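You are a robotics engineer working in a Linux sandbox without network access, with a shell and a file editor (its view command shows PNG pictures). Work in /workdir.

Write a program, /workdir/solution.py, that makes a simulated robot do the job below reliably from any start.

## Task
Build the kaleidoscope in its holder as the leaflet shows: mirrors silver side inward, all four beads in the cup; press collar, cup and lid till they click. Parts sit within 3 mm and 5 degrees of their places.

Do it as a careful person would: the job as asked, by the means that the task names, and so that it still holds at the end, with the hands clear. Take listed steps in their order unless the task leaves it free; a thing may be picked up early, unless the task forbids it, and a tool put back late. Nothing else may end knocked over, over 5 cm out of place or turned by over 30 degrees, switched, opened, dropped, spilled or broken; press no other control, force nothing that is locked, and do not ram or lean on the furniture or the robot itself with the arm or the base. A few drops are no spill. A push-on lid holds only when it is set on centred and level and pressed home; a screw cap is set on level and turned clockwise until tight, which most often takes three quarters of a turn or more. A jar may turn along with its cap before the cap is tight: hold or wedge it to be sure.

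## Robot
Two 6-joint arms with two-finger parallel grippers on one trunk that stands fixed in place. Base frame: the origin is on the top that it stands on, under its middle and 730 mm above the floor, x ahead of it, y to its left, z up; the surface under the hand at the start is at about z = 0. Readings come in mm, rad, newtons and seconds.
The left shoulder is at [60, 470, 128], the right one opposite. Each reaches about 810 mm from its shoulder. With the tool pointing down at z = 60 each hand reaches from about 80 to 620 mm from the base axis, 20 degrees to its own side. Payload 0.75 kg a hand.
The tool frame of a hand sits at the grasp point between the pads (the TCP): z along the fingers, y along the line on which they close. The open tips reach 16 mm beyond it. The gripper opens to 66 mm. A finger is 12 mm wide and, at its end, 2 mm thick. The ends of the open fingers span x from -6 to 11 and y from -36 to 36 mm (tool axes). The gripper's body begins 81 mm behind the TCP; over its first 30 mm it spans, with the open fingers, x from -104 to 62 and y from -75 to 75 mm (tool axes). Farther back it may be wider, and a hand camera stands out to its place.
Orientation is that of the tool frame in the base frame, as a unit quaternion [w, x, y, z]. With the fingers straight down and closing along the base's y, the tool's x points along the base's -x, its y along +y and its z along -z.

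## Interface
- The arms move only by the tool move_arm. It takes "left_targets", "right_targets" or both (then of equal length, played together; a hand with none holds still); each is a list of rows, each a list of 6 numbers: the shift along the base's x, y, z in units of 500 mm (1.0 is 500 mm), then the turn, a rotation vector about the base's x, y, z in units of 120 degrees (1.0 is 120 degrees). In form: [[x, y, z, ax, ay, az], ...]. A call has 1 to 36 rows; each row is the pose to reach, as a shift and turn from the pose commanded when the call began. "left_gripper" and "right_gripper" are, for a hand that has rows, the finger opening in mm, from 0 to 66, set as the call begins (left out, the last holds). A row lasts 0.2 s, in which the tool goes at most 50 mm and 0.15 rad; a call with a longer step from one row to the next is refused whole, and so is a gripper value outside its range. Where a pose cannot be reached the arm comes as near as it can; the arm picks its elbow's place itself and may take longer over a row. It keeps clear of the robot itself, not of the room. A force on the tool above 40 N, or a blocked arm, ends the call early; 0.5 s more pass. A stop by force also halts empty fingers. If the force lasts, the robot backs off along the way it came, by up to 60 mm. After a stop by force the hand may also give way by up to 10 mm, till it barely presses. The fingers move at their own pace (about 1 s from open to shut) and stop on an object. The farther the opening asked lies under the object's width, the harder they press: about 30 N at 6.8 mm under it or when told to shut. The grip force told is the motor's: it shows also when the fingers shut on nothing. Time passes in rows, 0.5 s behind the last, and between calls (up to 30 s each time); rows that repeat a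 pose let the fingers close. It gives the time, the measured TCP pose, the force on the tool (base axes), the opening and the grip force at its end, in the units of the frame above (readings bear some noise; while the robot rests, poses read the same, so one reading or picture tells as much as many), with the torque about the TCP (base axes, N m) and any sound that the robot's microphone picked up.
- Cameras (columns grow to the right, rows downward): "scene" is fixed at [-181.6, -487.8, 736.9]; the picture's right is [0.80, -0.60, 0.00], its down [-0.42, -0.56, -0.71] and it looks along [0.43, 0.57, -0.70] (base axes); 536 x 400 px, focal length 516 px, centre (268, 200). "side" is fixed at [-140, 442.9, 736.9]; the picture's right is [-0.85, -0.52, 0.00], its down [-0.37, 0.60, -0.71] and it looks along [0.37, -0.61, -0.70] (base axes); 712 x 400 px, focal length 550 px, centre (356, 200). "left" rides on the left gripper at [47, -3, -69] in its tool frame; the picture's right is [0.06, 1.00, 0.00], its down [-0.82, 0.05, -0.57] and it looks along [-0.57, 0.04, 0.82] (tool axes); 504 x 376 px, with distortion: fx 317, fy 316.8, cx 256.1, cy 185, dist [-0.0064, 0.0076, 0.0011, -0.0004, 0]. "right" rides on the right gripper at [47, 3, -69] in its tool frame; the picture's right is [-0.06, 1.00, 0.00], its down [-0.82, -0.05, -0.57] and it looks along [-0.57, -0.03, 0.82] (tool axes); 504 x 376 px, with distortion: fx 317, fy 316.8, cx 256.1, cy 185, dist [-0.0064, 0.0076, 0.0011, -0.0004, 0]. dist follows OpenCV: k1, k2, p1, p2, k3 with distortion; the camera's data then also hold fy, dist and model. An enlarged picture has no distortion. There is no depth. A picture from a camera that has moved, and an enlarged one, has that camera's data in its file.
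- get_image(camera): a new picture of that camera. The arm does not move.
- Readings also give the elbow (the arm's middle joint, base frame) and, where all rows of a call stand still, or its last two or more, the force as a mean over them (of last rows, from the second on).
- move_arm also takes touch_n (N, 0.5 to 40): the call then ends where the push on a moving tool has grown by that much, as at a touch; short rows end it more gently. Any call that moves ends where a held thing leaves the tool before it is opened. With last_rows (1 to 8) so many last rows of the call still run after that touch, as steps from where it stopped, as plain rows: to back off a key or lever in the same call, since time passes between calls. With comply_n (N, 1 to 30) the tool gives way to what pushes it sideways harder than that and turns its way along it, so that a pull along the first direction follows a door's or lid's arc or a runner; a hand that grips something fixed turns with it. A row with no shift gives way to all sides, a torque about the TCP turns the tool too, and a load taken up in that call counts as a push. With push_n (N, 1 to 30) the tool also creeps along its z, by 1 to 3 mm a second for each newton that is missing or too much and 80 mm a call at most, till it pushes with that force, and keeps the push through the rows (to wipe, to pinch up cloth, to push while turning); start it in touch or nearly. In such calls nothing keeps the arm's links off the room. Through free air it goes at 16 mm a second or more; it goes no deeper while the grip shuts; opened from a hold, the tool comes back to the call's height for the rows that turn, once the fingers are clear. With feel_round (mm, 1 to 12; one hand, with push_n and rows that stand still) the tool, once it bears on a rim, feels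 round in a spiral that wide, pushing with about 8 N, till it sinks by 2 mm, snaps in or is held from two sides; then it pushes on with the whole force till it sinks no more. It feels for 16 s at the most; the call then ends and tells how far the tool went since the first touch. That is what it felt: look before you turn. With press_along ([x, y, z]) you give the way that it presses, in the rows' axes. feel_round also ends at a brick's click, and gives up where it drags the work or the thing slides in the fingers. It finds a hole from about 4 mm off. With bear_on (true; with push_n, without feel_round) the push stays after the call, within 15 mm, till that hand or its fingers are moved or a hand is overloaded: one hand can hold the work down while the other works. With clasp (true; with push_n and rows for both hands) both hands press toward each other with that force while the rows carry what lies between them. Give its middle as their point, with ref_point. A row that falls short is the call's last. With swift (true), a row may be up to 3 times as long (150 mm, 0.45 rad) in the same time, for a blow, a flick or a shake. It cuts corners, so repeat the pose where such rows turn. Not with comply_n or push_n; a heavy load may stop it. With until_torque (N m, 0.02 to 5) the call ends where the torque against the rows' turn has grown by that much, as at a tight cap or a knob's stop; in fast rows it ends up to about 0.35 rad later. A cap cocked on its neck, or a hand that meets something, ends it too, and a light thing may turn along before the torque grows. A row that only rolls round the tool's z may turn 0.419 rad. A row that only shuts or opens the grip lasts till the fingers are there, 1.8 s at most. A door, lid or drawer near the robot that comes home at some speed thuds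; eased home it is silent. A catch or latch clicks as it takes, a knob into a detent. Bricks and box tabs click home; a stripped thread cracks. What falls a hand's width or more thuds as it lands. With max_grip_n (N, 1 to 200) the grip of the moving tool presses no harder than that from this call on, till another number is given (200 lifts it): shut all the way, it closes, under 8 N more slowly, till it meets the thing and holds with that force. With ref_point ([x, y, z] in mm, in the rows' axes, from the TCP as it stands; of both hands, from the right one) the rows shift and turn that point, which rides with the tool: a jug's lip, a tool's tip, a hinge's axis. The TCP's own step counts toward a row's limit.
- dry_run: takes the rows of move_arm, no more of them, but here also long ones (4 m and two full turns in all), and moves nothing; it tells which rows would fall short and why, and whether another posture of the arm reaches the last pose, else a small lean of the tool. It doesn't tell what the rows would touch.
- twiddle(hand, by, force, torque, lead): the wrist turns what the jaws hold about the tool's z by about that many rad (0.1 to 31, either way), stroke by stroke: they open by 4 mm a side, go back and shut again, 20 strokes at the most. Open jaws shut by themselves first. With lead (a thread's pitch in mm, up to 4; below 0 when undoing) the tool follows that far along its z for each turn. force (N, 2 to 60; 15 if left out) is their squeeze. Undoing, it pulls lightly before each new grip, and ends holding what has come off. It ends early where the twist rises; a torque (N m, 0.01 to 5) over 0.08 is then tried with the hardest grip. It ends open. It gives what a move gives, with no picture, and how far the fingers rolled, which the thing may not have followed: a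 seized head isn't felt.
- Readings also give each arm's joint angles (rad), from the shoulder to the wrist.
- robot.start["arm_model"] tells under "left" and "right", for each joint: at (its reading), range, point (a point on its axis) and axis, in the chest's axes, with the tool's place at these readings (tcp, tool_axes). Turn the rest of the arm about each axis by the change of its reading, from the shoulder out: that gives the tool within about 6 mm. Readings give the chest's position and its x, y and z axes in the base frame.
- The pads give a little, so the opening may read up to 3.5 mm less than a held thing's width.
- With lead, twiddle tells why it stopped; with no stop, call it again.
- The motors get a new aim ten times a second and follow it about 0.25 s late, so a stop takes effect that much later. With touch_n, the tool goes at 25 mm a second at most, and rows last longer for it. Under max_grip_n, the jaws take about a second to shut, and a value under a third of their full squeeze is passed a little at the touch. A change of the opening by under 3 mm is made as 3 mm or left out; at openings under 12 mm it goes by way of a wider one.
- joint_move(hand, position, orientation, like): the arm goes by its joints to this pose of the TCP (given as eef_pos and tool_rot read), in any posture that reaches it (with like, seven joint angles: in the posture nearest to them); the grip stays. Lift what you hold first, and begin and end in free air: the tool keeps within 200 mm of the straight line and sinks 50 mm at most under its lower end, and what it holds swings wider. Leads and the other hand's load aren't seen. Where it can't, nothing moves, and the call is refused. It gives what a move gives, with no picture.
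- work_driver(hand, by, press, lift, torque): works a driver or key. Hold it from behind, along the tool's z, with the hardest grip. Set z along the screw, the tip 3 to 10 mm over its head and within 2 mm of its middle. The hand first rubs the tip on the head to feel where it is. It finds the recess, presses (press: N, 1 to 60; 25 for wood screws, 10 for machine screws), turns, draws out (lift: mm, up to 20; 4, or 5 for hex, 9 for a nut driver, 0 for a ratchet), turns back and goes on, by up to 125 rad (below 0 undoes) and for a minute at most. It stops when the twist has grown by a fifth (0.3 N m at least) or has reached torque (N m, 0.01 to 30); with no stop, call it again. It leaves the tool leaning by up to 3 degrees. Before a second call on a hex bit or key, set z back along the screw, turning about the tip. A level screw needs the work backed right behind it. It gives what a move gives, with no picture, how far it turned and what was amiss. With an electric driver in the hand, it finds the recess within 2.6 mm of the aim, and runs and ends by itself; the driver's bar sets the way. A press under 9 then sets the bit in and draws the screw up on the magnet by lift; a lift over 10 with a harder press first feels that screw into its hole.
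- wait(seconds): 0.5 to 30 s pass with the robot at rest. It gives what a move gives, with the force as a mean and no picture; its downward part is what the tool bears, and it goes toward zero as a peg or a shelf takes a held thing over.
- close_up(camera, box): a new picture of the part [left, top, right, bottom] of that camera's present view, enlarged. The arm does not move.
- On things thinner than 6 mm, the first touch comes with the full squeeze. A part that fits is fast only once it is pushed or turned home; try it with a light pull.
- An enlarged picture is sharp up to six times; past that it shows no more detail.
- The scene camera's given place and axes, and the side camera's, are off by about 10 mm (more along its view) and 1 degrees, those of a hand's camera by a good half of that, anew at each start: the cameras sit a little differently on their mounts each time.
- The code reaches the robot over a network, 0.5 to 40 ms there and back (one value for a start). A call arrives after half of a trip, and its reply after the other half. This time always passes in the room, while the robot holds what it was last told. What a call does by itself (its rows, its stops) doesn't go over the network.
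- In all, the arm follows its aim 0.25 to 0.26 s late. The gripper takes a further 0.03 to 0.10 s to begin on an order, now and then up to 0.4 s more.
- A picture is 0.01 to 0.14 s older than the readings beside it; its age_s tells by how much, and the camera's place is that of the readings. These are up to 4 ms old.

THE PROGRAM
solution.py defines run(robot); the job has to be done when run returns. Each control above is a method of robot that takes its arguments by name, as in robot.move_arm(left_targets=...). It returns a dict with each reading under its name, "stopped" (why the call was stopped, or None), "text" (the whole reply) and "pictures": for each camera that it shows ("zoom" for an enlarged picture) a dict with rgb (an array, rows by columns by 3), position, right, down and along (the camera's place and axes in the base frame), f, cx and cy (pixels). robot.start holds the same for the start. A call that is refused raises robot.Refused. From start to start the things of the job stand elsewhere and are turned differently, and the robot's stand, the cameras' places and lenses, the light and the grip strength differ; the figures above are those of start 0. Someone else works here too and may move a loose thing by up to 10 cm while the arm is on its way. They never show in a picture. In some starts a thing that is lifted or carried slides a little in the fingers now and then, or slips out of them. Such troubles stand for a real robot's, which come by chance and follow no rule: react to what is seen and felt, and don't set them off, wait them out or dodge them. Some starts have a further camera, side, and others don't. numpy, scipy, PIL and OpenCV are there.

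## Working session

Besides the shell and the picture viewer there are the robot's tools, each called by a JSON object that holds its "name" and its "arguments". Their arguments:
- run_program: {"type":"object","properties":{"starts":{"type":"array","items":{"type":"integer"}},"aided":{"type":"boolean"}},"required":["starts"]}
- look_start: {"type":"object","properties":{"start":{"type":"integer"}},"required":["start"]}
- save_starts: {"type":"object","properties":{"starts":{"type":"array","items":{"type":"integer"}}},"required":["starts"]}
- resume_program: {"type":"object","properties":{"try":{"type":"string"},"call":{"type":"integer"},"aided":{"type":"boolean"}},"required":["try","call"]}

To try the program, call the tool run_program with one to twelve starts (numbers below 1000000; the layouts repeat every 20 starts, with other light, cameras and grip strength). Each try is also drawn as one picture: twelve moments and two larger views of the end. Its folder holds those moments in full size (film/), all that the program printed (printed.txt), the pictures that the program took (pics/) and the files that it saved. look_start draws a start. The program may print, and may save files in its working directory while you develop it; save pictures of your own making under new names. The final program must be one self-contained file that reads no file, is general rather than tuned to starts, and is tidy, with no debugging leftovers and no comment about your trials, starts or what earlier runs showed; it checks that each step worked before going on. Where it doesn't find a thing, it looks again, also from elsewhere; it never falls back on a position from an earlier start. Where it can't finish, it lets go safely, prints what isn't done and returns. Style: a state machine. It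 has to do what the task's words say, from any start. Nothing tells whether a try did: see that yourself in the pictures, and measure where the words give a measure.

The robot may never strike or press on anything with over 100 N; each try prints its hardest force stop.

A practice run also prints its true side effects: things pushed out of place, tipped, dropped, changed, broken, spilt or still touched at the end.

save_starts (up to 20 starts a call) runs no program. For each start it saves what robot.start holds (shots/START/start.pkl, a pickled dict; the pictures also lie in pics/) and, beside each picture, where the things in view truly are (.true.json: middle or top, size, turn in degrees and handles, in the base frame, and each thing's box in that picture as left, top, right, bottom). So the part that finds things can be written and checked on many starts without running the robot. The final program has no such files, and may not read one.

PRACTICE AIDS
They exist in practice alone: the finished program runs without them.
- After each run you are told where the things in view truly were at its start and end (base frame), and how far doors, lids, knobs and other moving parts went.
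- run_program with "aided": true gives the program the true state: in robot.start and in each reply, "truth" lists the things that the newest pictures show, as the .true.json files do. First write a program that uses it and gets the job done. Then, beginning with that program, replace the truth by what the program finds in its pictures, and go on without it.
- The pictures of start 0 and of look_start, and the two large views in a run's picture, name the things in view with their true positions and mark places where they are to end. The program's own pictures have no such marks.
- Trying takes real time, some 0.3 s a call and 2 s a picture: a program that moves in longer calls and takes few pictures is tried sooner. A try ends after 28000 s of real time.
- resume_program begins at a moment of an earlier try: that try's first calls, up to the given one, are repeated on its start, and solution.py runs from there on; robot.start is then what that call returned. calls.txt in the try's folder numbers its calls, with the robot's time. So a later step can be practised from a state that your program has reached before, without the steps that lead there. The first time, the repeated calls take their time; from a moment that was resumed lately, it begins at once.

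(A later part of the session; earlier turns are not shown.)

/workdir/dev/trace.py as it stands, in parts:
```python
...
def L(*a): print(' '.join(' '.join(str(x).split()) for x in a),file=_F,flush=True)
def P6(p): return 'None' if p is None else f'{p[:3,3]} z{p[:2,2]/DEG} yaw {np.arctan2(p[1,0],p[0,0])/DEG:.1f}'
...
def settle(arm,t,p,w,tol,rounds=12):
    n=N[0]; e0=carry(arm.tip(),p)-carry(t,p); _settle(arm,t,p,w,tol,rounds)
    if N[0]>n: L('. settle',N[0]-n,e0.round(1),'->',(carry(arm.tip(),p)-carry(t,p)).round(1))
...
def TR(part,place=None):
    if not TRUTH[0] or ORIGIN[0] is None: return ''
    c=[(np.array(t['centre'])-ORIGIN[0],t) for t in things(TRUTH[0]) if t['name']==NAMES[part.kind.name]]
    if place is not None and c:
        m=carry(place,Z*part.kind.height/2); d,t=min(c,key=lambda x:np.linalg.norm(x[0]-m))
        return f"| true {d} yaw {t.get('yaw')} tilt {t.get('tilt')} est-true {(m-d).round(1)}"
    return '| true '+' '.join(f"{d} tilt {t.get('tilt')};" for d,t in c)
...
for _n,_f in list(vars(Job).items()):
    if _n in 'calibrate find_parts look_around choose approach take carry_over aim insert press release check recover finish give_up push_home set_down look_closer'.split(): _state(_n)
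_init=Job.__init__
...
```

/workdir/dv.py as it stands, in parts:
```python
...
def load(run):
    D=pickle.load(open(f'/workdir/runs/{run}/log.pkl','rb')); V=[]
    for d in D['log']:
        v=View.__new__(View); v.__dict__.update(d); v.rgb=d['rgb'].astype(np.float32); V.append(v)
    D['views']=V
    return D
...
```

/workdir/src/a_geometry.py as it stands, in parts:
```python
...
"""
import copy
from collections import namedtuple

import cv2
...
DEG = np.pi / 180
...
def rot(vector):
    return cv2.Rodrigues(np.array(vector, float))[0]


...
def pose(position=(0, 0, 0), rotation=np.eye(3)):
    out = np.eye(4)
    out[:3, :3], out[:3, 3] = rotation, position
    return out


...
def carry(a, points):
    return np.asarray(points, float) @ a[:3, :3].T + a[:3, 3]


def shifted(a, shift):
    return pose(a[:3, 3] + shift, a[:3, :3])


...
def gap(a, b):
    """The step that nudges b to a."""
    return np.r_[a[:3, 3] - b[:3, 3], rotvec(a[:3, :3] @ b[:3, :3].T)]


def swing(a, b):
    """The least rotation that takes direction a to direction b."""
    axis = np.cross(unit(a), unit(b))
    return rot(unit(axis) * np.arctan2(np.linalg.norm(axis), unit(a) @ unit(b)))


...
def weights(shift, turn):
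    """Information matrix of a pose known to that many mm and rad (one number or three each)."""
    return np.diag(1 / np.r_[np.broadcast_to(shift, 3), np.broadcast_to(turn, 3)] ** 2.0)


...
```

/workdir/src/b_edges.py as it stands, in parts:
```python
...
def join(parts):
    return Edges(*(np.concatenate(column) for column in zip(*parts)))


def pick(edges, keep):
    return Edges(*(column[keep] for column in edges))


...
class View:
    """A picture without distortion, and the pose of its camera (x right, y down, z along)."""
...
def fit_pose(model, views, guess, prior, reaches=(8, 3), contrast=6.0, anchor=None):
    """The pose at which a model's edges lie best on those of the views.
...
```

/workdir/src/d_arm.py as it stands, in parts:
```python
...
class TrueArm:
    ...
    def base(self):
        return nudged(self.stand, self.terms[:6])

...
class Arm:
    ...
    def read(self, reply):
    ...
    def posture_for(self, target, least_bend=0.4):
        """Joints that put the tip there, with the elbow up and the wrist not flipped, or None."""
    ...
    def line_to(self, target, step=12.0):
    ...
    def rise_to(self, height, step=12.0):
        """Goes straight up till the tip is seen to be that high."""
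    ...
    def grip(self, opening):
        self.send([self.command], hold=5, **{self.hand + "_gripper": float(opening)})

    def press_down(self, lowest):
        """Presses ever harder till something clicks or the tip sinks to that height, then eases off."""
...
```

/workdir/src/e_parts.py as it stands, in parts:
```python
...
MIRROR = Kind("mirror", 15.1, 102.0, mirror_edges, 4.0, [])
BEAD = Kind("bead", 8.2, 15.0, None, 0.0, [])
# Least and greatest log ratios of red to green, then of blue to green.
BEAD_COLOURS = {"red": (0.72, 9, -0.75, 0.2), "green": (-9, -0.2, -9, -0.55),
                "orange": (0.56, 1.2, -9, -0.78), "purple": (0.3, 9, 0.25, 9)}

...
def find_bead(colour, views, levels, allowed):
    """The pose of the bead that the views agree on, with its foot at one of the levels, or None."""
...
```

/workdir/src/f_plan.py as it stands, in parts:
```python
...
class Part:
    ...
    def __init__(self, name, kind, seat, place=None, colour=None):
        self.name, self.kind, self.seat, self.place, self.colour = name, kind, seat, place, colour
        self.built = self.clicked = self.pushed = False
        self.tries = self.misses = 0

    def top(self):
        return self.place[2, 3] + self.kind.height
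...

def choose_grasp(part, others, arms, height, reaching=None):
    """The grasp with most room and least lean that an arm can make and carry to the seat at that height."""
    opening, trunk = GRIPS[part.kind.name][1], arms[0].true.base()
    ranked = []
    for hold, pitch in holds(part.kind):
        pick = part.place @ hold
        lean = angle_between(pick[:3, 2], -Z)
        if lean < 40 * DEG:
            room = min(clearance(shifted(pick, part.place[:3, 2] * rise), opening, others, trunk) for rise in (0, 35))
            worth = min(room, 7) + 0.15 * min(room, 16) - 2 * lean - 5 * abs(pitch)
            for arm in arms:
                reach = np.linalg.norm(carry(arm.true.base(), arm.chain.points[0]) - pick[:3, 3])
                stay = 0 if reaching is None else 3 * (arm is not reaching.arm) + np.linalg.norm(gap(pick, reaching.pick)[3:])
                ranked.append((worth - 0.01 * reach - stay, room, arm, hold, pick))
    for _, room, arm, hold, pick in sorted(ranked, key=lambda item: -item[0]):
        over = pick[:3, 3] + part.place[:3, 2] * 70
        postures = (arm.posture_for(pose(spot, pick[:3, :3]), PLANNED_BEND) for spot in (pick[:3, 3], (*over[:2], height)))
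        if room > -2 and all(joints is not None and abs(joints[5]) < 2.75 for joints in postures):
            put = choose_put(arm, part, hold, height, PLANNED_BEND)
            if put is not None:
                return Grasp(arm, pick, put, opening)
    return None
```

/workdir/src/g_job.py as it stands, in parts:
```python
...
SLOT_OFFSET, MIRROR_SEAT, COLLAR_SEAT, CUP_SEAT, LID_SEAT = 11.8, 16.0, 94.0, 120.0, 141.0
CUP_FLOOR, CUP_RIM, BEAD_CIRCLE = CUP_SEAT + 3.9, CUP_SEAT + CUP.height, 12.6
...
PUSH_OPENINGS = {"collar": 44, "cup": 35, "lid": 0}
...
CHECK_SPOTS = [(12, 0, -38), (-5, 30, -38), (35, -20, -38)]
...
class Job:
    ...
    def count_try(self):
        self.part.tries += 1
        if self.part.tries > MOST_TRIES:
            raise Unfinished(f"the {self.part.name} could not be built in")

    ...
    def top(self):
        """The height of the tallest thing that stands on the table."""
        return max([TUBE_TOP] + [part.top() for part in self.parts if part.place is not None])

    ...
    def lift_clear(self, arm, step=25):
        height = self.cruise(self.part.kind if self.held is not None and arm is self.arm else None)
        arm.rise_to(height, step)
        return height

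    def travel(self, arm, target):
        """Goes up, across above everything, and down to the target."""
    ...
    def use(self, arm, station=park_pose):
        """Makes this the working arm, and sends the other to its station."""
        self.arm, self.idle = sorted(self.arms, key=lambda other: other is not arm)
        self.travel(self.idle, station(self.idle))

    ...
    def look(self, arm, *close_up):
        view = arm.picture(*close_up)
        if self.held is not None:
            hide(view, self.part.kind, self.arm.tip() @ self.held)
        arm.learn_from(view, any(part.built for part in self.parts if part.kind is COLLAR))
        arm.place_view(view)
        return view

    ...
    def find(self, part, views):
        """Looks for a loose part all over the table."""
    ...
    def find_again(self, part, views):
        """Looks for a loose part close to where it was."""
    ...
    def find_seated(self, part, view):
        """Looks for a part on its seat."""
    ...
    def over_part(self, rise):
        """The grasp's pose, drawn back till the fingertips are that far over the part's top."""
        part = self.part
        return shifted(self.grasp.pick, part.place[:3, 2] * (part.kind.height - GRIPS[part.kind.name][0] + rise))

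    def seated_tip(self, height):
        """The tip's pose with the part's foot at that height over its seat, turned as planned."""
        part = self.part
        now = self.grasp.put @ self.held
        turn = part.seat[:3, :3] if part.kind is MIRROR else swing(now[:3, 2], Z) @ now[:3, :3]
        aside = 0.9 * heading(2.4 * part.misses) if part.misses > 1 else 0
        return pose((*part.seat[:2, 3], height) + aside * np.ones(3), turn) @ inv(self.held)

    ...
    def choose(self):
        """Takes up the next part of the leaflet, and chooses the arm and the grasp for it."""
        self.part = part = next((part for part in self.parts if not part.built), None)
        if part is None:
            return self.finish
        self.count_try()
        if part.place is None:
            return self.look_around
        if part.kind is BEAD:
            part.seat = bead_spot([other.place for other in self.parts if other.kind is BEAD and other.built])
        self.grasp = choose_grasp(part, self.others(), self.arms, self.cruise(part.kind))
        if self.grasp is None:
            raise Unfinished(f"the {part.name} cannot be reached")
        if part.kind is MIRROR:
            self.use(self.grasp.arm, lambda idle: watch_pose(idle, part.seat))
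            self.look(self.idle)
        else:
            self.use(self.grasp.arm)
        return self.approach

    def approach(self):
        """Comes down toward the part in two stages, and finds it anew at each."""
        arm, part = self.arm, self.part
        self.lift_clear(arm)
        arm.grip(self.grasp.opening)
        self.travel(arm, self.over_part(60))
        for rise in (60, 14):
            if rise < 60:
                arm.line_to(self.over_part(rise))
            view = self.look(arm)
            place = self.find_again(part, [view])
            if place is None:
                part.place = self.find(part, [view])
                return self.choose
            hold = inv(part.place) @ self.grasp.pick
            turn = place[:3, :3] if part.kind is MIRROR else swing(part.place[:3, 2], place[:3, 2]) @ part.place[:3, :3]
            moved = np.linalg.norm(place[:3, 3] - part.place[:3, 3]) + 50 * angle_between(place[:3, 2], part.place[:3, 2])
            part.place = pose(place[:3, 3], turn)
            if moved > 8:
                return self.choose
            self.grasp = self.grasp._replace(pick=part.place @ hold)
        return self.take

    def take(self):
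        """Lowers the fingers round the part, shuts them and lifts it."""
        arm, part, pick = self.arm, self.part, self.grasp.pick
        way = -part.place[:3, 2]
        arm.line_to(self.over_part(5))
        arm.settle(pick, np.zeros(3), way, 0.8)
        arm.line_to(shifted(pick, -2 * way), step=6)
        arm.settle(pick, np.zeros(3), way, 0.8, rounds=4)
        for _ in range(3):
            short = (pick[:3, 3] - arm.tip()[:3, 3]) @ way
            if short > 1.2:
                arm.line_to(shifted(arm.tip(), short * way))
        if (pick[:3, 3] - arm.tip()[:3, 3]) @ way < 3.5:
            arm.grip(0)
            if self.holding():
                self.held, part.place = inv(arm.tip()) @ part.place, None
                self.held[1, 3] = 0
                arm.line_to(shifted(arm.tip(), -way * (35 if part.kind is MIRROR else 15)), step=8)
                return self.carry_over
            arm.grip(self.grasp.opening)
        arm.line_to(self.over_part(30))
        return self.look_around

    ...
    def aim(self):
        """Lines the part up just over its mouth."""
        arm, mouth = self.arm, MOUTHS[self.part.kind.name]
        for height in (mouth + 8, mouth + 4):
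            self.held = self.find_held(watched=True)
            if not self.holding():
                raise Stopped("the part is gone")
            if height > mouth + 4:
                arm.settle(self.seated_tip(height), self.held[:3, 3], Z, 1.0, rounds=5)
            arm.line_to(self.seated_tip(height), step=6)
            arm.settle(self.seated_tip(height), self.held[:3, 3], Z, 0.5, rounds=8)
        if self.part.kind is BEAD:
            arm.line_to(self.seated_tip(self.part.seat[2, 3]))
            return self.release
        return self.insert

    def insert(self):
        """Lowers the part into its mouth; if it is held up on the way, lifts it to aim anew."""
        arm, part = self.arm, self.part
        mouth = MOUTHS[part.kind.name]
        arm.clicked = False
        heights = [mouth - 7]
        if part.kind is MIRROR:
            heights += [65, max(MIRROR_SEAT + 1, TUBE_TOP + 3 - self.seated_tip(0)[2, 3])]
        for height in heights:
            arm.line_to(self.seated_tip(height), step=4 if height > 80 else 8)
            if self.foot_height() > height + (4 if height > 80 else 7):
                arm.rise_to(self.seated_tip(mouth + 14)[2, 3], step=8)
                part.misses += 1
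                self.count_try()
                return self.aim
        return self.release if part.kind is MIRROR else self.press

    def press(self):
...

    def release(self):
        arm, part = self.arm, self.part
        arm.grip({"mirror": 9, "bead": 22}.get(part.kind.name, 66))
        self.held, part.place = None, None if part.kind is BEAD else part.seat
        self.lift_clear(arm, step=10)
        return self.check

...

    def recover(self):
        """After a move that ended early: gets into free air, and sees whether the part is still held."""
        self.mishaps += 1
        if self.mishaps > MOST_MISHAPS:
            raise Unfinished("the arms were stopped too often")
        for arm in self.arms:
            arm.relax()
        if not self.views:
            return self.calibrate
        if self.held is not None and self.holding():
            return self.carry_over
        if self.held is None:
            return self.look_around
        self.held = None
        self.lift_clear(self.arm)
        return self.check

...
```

View /workdir/pics/m.png

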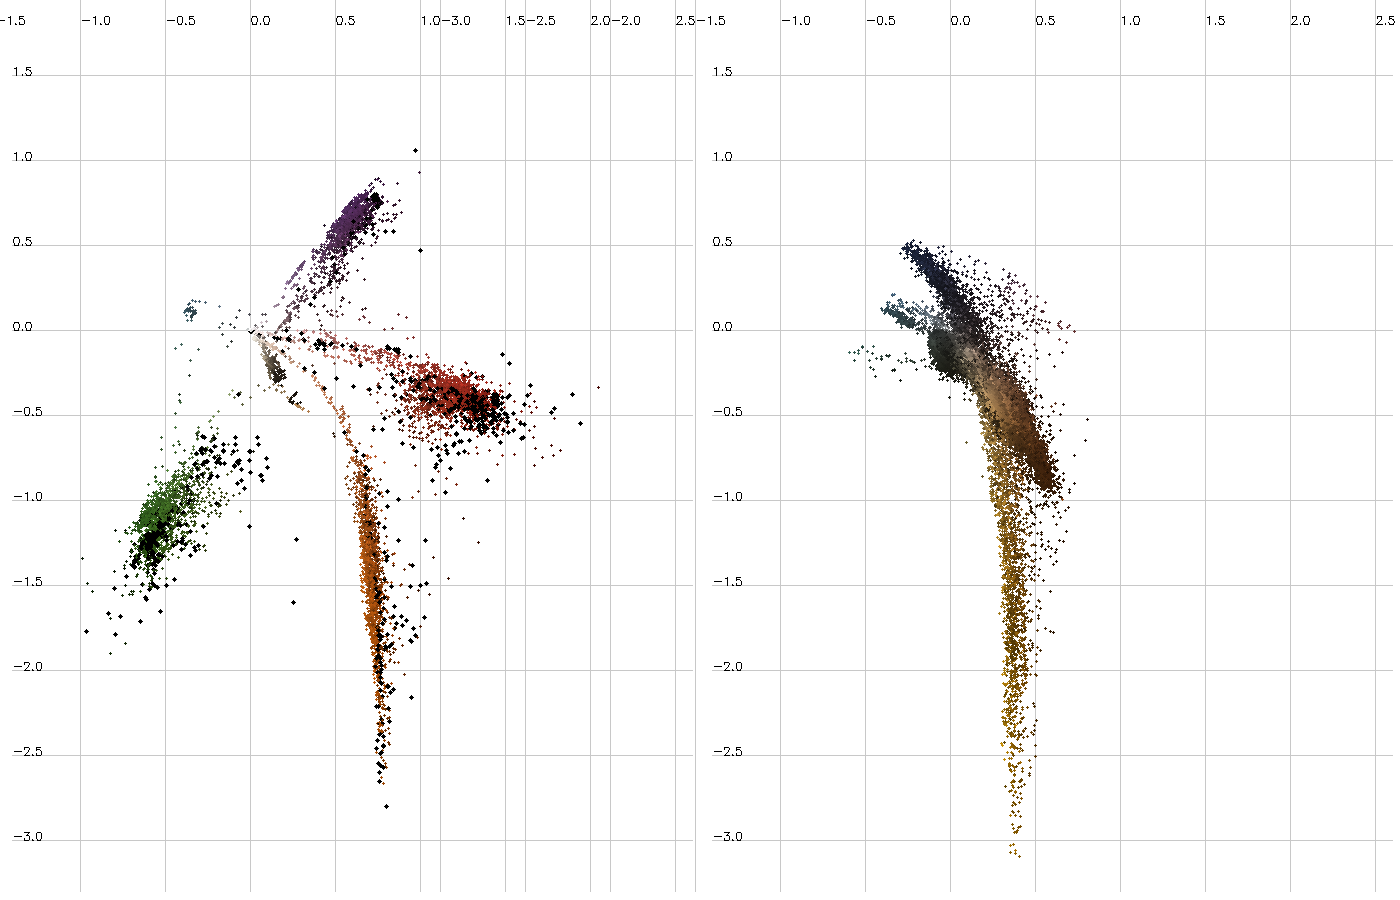

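```bash
cd /workdir && cp -r src old/src_ctx6 && python3 - <<'E'
import re
def sub(f,a,b):
    s=open(f).read(); assert s.count(a)==1,(f,a,s.count(a)); open(f,'w').write(s.replace(a,b))
sub('src/e_parts.py','''BEAD_COLOURS = {"red": (0.72, 9, -0.75, 0.2), "green": (-9, -0.2, -9, -0.55),
                "orange": (0.56, 1.2, -9, -0.78), "purple": (0.3, 9, 0.25, 9)}''','''BEAD_COLOURS = {"red": (0.68, 9, -0.72, 0.1), "green": (-9, 0.02, -9, -0.55),
                "orange": (0.58, 1.2, -9, -0.78), "purple": (0.25, 9, 0.22, 9)}''')
sub('src/f_plan.py','''        self.tries = self.misses = 0
''','''        self.tries = self.misses = 0
        self.failed = []
''')
sub('src/f_plan.py','''def choose_grasp(part, others, arms, height, reaching=None):
    """The grasp with most room and least lean that an arm can make and carry to the seat at that height."""''','''def choose_grasp(part, others, arms, height):
    """The grasp with most room and least lean that an arm can make and carry to the seat at that height.

    Grasps like those that have failed on this part come last.
    """''')
sub('src/f_plan.py','''            for arm in arms:
                reach = np.linalg.norm(carry(arm.true.base(), arm.chain.points[0]) - pick[:3, 3])
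                stay = 0 if reaching is None else 3 * (arm is not reaching.arm) + np.linalg.norm(gap(pick, reaching.pick)[3:])
                ranked.append((worth - 0.01 * reach - stay, room, arm, hold, pick))''','''            for failed in part.failed:
                worth -= 3 * np.exp(-np.sum((gap(pick, failed) / np.repeat([15, 0.6], 3)) ** 2))
            for arm in arms:
                reach = np.linalg.norm(carry(arm.true.base(), arm.chain.points[0]) - pick[:3, 3])
                ranked.append((worth - 0.01 * reach, room, arm, hold, pick))''')
g='src/g_job.py'
sub(g,'''        if part.place is None:
            return self.look_around
        if part.kind is BEAD:''','''        if part.place is None:
            return self.look_around if part.tries % 3 else self.check
        if part.kind is BEAD:''')
sub(g,'''        self.travel(arm, self.over_part(60))
        for rise in (60, 14):
            if rise < 60:
                arm.line_to(self.over_part(rise))
            view = self.look(arm)
            place = self.find_again(part, [view])
            if place is None:
                part.place = self.find(part, [view])
                return self.choose
''','''        self.travel(arm, self.over_part(60))
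        views = []
        for rise in (60, 14):
            if views:
                arm.line_to(self.over_part(rise))
            views.append(self.look(arm))
            place = self.find_again(part, views[-1:])
            if place is None and part.kind is BEAD and len(views) == 1:
                continue
            if place is None:
                part.failed.append(self.grasp.pick)
                part.place = self.find(part, views)
                return self.choose
''')
sub(g,'''        arm.line_to(self.over_part(30))
        return self.look_around''','''        part.failed.append(pick)
        arm.line_to(self.over_part(30))
        return self.look_around''')
sub(g,"max(MIRROR_SEAT + 1, TUBE_TOP + 3 - self.seated_tip(0)[2, 3])]","max(MIRROR_SEAT + 1, TUBE_TOP + 8 - self.seated_tip(0)[2, 3])]")
sub(g,'''        return self.release if part.kind is MIRROR else self.press
''','''        return self.drop_in if part.kind is MIRROR else self.press
''')
sub(g,'''            arm.line_to(self.seated_tip(self.part.seat[2, 3]))
            return self.release''','''            arm.line_to(self.seated_tip(self.part.seat[2, 3]))
            return self.drop_in''')
s=open(g).read()
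a=s.index('    def release(self):'); b=s.index('    def recover(self):')
s=s[:a]+'''    def drop_in(self):
        """Lets a mirror or a bead sink the last bit, with the fingertips clear of the rim."""
        arm, part = self.arm, self.part
        if part.kind is MIRROR:
            arm.rise_to(TUBE_TOP + 8, step=4)
        arm.grip(9 if part.kind is MIRROR else 22)
        self.held = None
        return self.check

    def release(self):
        """Opens the hand, and dips it till the pressed part is seen to stay behind, as a rim may hook on a finger."""
        arm, part = self.arm, self.part
        seated, held = self.seated_tip(part.seat[2, 3]), self.held
        arm.grip(66)
        self.held = None
        for dip in (2, 4, 6, 6):
            arm.line_to(shifted(seated, -dip * Z), step=3)
            arm.line_to(shifted(seated, 6 * Z), step=3)
            view = self.look(arm)
            fits = [fit_pose(part.kind.edges, [view], shifted(arm.tip() @ held, side * arm.tip()[:3, 1] * (33 - part.kind.radius)),
                             weights(1, 2 * DEG), (8, 3), part.kind.contrast) for side in (-1, 1)]
            stays = fit_pose(part.kind.edges, [view], part.seat, weights(1, DEG), (8, 3), part.kind.contrast)
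            if stays.found > 0.9 * max(fit.found for fit in fits):
                break
        return self.check

    def overlooks(self, top):
        """Poses of an upright hand, the working one if it can, whose camera looks down into the stack."""
        for spot in CHECK_SPOTS:
            for arm, yaw in itertools.product((self.arm, self.idle), np.array([0, 45, -45, 90, -90, 180]) * DEG):
                turn = rot(Z * yaw) @ swing(arm.tip()[:3, 2], -Z) @ arm.tip()[:3, :3]
                target = pose(top * Z + turn @ spot, turn)
                if arm.posture_for(target) is not None:
                    yield arm, target
                    break

    def check(self):
        """Sees that the part sits where it should; of beads, that all put in so far are in the cup."""
        part = self.part
        part.place = None if part.kind is BEAD else part.seat
        self.lift_clear(self.arm, step=10)
        unseen = [other for other in self.parts if other is part or (other.built and other.kind is part.kind is BEAD)]
        for arm, target in self.overlooks(self.top()):
            if arm is not self.arm:
                self.use(arm)
            self.travel(arm, target)
            arm.grip(66)
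            view = self.look(arm)
            for other in list(unseen):
                place = self.find_seated(other, view)
                if place is not None:
                    other.place, other.built = place, True
                    unseen.remove(other)
            if not unseen:
                break
        for other in unseen:
            other.place, other.built = None, False
        if part.built and part.kind.name in PUSH_OPENINGS and not part.clicked:
            return self.push_home
        return self.choose

    def push_home(self):
        """Presses a part that lies on its seat with the fingertips, till it clicks."""
        arm, part = self.arm, self.part
        self.count_try()
        target = pose((0, 0, part.top() + 5), arm.tip()[:3, :3])
        arm.grip(PUSH_OPENINGS[part.kind.name])
        arm.line_to(target, step=8)
        arm.settle(target, np.zeros(3), Z, 0.6)
        arm.clicked = False
        arm.line_to(shifted(target, -8 * Z), step=4)
        arm.press_down(part.seat[2, 3] + part.kind.height - 14)
        part.clicked = arm.clicked or part.pushed
        part.pushed = True
        arm.rise_to(self.top() + 14, step=8)
        return self.check

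'''+s[b:]
s=s.replace('''            if stays.found > 0.9''','''            TRACE_RELEASE(stays, fits)
            if stays.found > 0.9''')
open(g,'w').write(s)
sub('src/a_geometry.py','import copy\n','import copy\nimport itertools\n')
sub('dev/trace.py',"press release check","press release drop_in check")
open('dev/trace.py','a').write('''
def TRACE_RELEASE(stays,fits):
    L('. free?',stays.found,P6(stays.pose),[(f.found,f.pose[:3,3].round(1)) for f in fits],TR(JOB[0].part,stays.pose))
    if stays.found<=0.9*max(f.found for f in fits): NOTES.append('cling:'+JOB[0].part.name)
''')
E
cat > /tmp/a.py <<'E'
from dv import *
data=pickle.load(open('/tmp/beads.pkl','rb'))
def mk(d):
    v=View.__new__(View); v.__dict__.update(d['view']); v.rgb=v.rgb.astype(np.float32); return v
runs=sorted({d['run'] for d in data}); E=[]
for r in runs:
    ds=[d for d in data if d['run']==r]; vs=[mk(d) for d in ds if d['state']=='calibrate']; B=np.array([b for d in ds if d['state']=='calibrate' for b in d['beads']])
    out=[]
    for c in BEAD_COLOURS:
        p=find_bead(c,vs,(0,BOARD_TOP),on_table); out.append(None if p is None else round(np.linalg.norm(B-p[:3,3]-7.5*Z,axis=1).min(),1))
    near=[]
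    for d in ds:
        if d['state']=='approach':
            p=find_bead(d['part'].split()[0],[mk(d)],(0,BOARD_TOP),on_table); near.append('-' if p is None else round(np.linalg.norm(np.array(d['beads'])-p[:3,3]-7.5*Z,axis=1).min(),1))
        if d['state']=='check':
            ps=[find_bead(c,[mk(d)],(CUP_FLOOR,CUP_FLOOR+10),in_cup) for c in BEAD_COLOURS]
            near.append('|'+''.join('.' if p is None else str(int(np.linalg.norm(np.array(d['beads'])-p[:3,3]-7.5*Z,axis=1).min())) for p in ps)+'/'+str(sum(b[2]>100 for b in d['beads'])))
    print(r,*out,' ',*near)
E
python3 - < /tmp/a.py; python3 build.py dev/trace.py
```

```text
012_start200 0.6 0.6 1.2 2.0  
012_start202 0.7 1.0 1.0 1.5  
012_start203 0.6 0.9 0.5 1.5  
012_start204 1.2 1.1 0.8 1.4  
012_start205 0.7 1.1 1.0 1.3  
012_start206 0.5 1.1 0.7 1.1  
012_start207 0.7 1.2 0.7 1.5  
012_start208 0.9 1.1 0.8 1.6  
013_start203 0.7 1.0 0.5 1.2  
013_start208 1.1 1.2 0.8 1.6  
014_start200 0.6 0.6 1.1 2.0  
014_start202 0.7 1.0 1.1 1.5   1.0 1.5 |0.../1 1.2 1.5 |11../2 1.1 1.1 |000./3 1.3 - - - - -
014_start204 1.2 1.0 0.8 1.4   0.5 0.7 |1.../1 0.5 0.6 |11../2 0.7 0.9 |112./3 0.8 1.0 |1123/4
014_start206 0.5 1.1 0.8 1.0   1.9 1.4 0.8 1.3 |0.../1 0.5 0.6 |11../2 0.9 1.3 |223./3 1.8 2.7 |0221/4
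014_start207 0.7 1.1 0.8 1.4   1.3 1.3 |1.../1 0.9 0.7 |00../2 - - - - - -
014_start209 0.8 1.6 1.1 1.0   0.8 1.2 |0.../1 0.8 0.7 |11../2 1.1 1.6 |011./3 1.1 1.3 |1212/4
014_start210 0.9 0.7 0.8 1.7   0.6 0.6 |2.../1 1.5 1.0 |54../2 |33../2 |.5../2
014_start211 0.6 0.8 2.1 0.9   0.6 0.8 |1.../1 0.7 0.8 |00../2 0.6 0.9 |010./3 1.3 1.5 |1112/4
built 1736 lines
```

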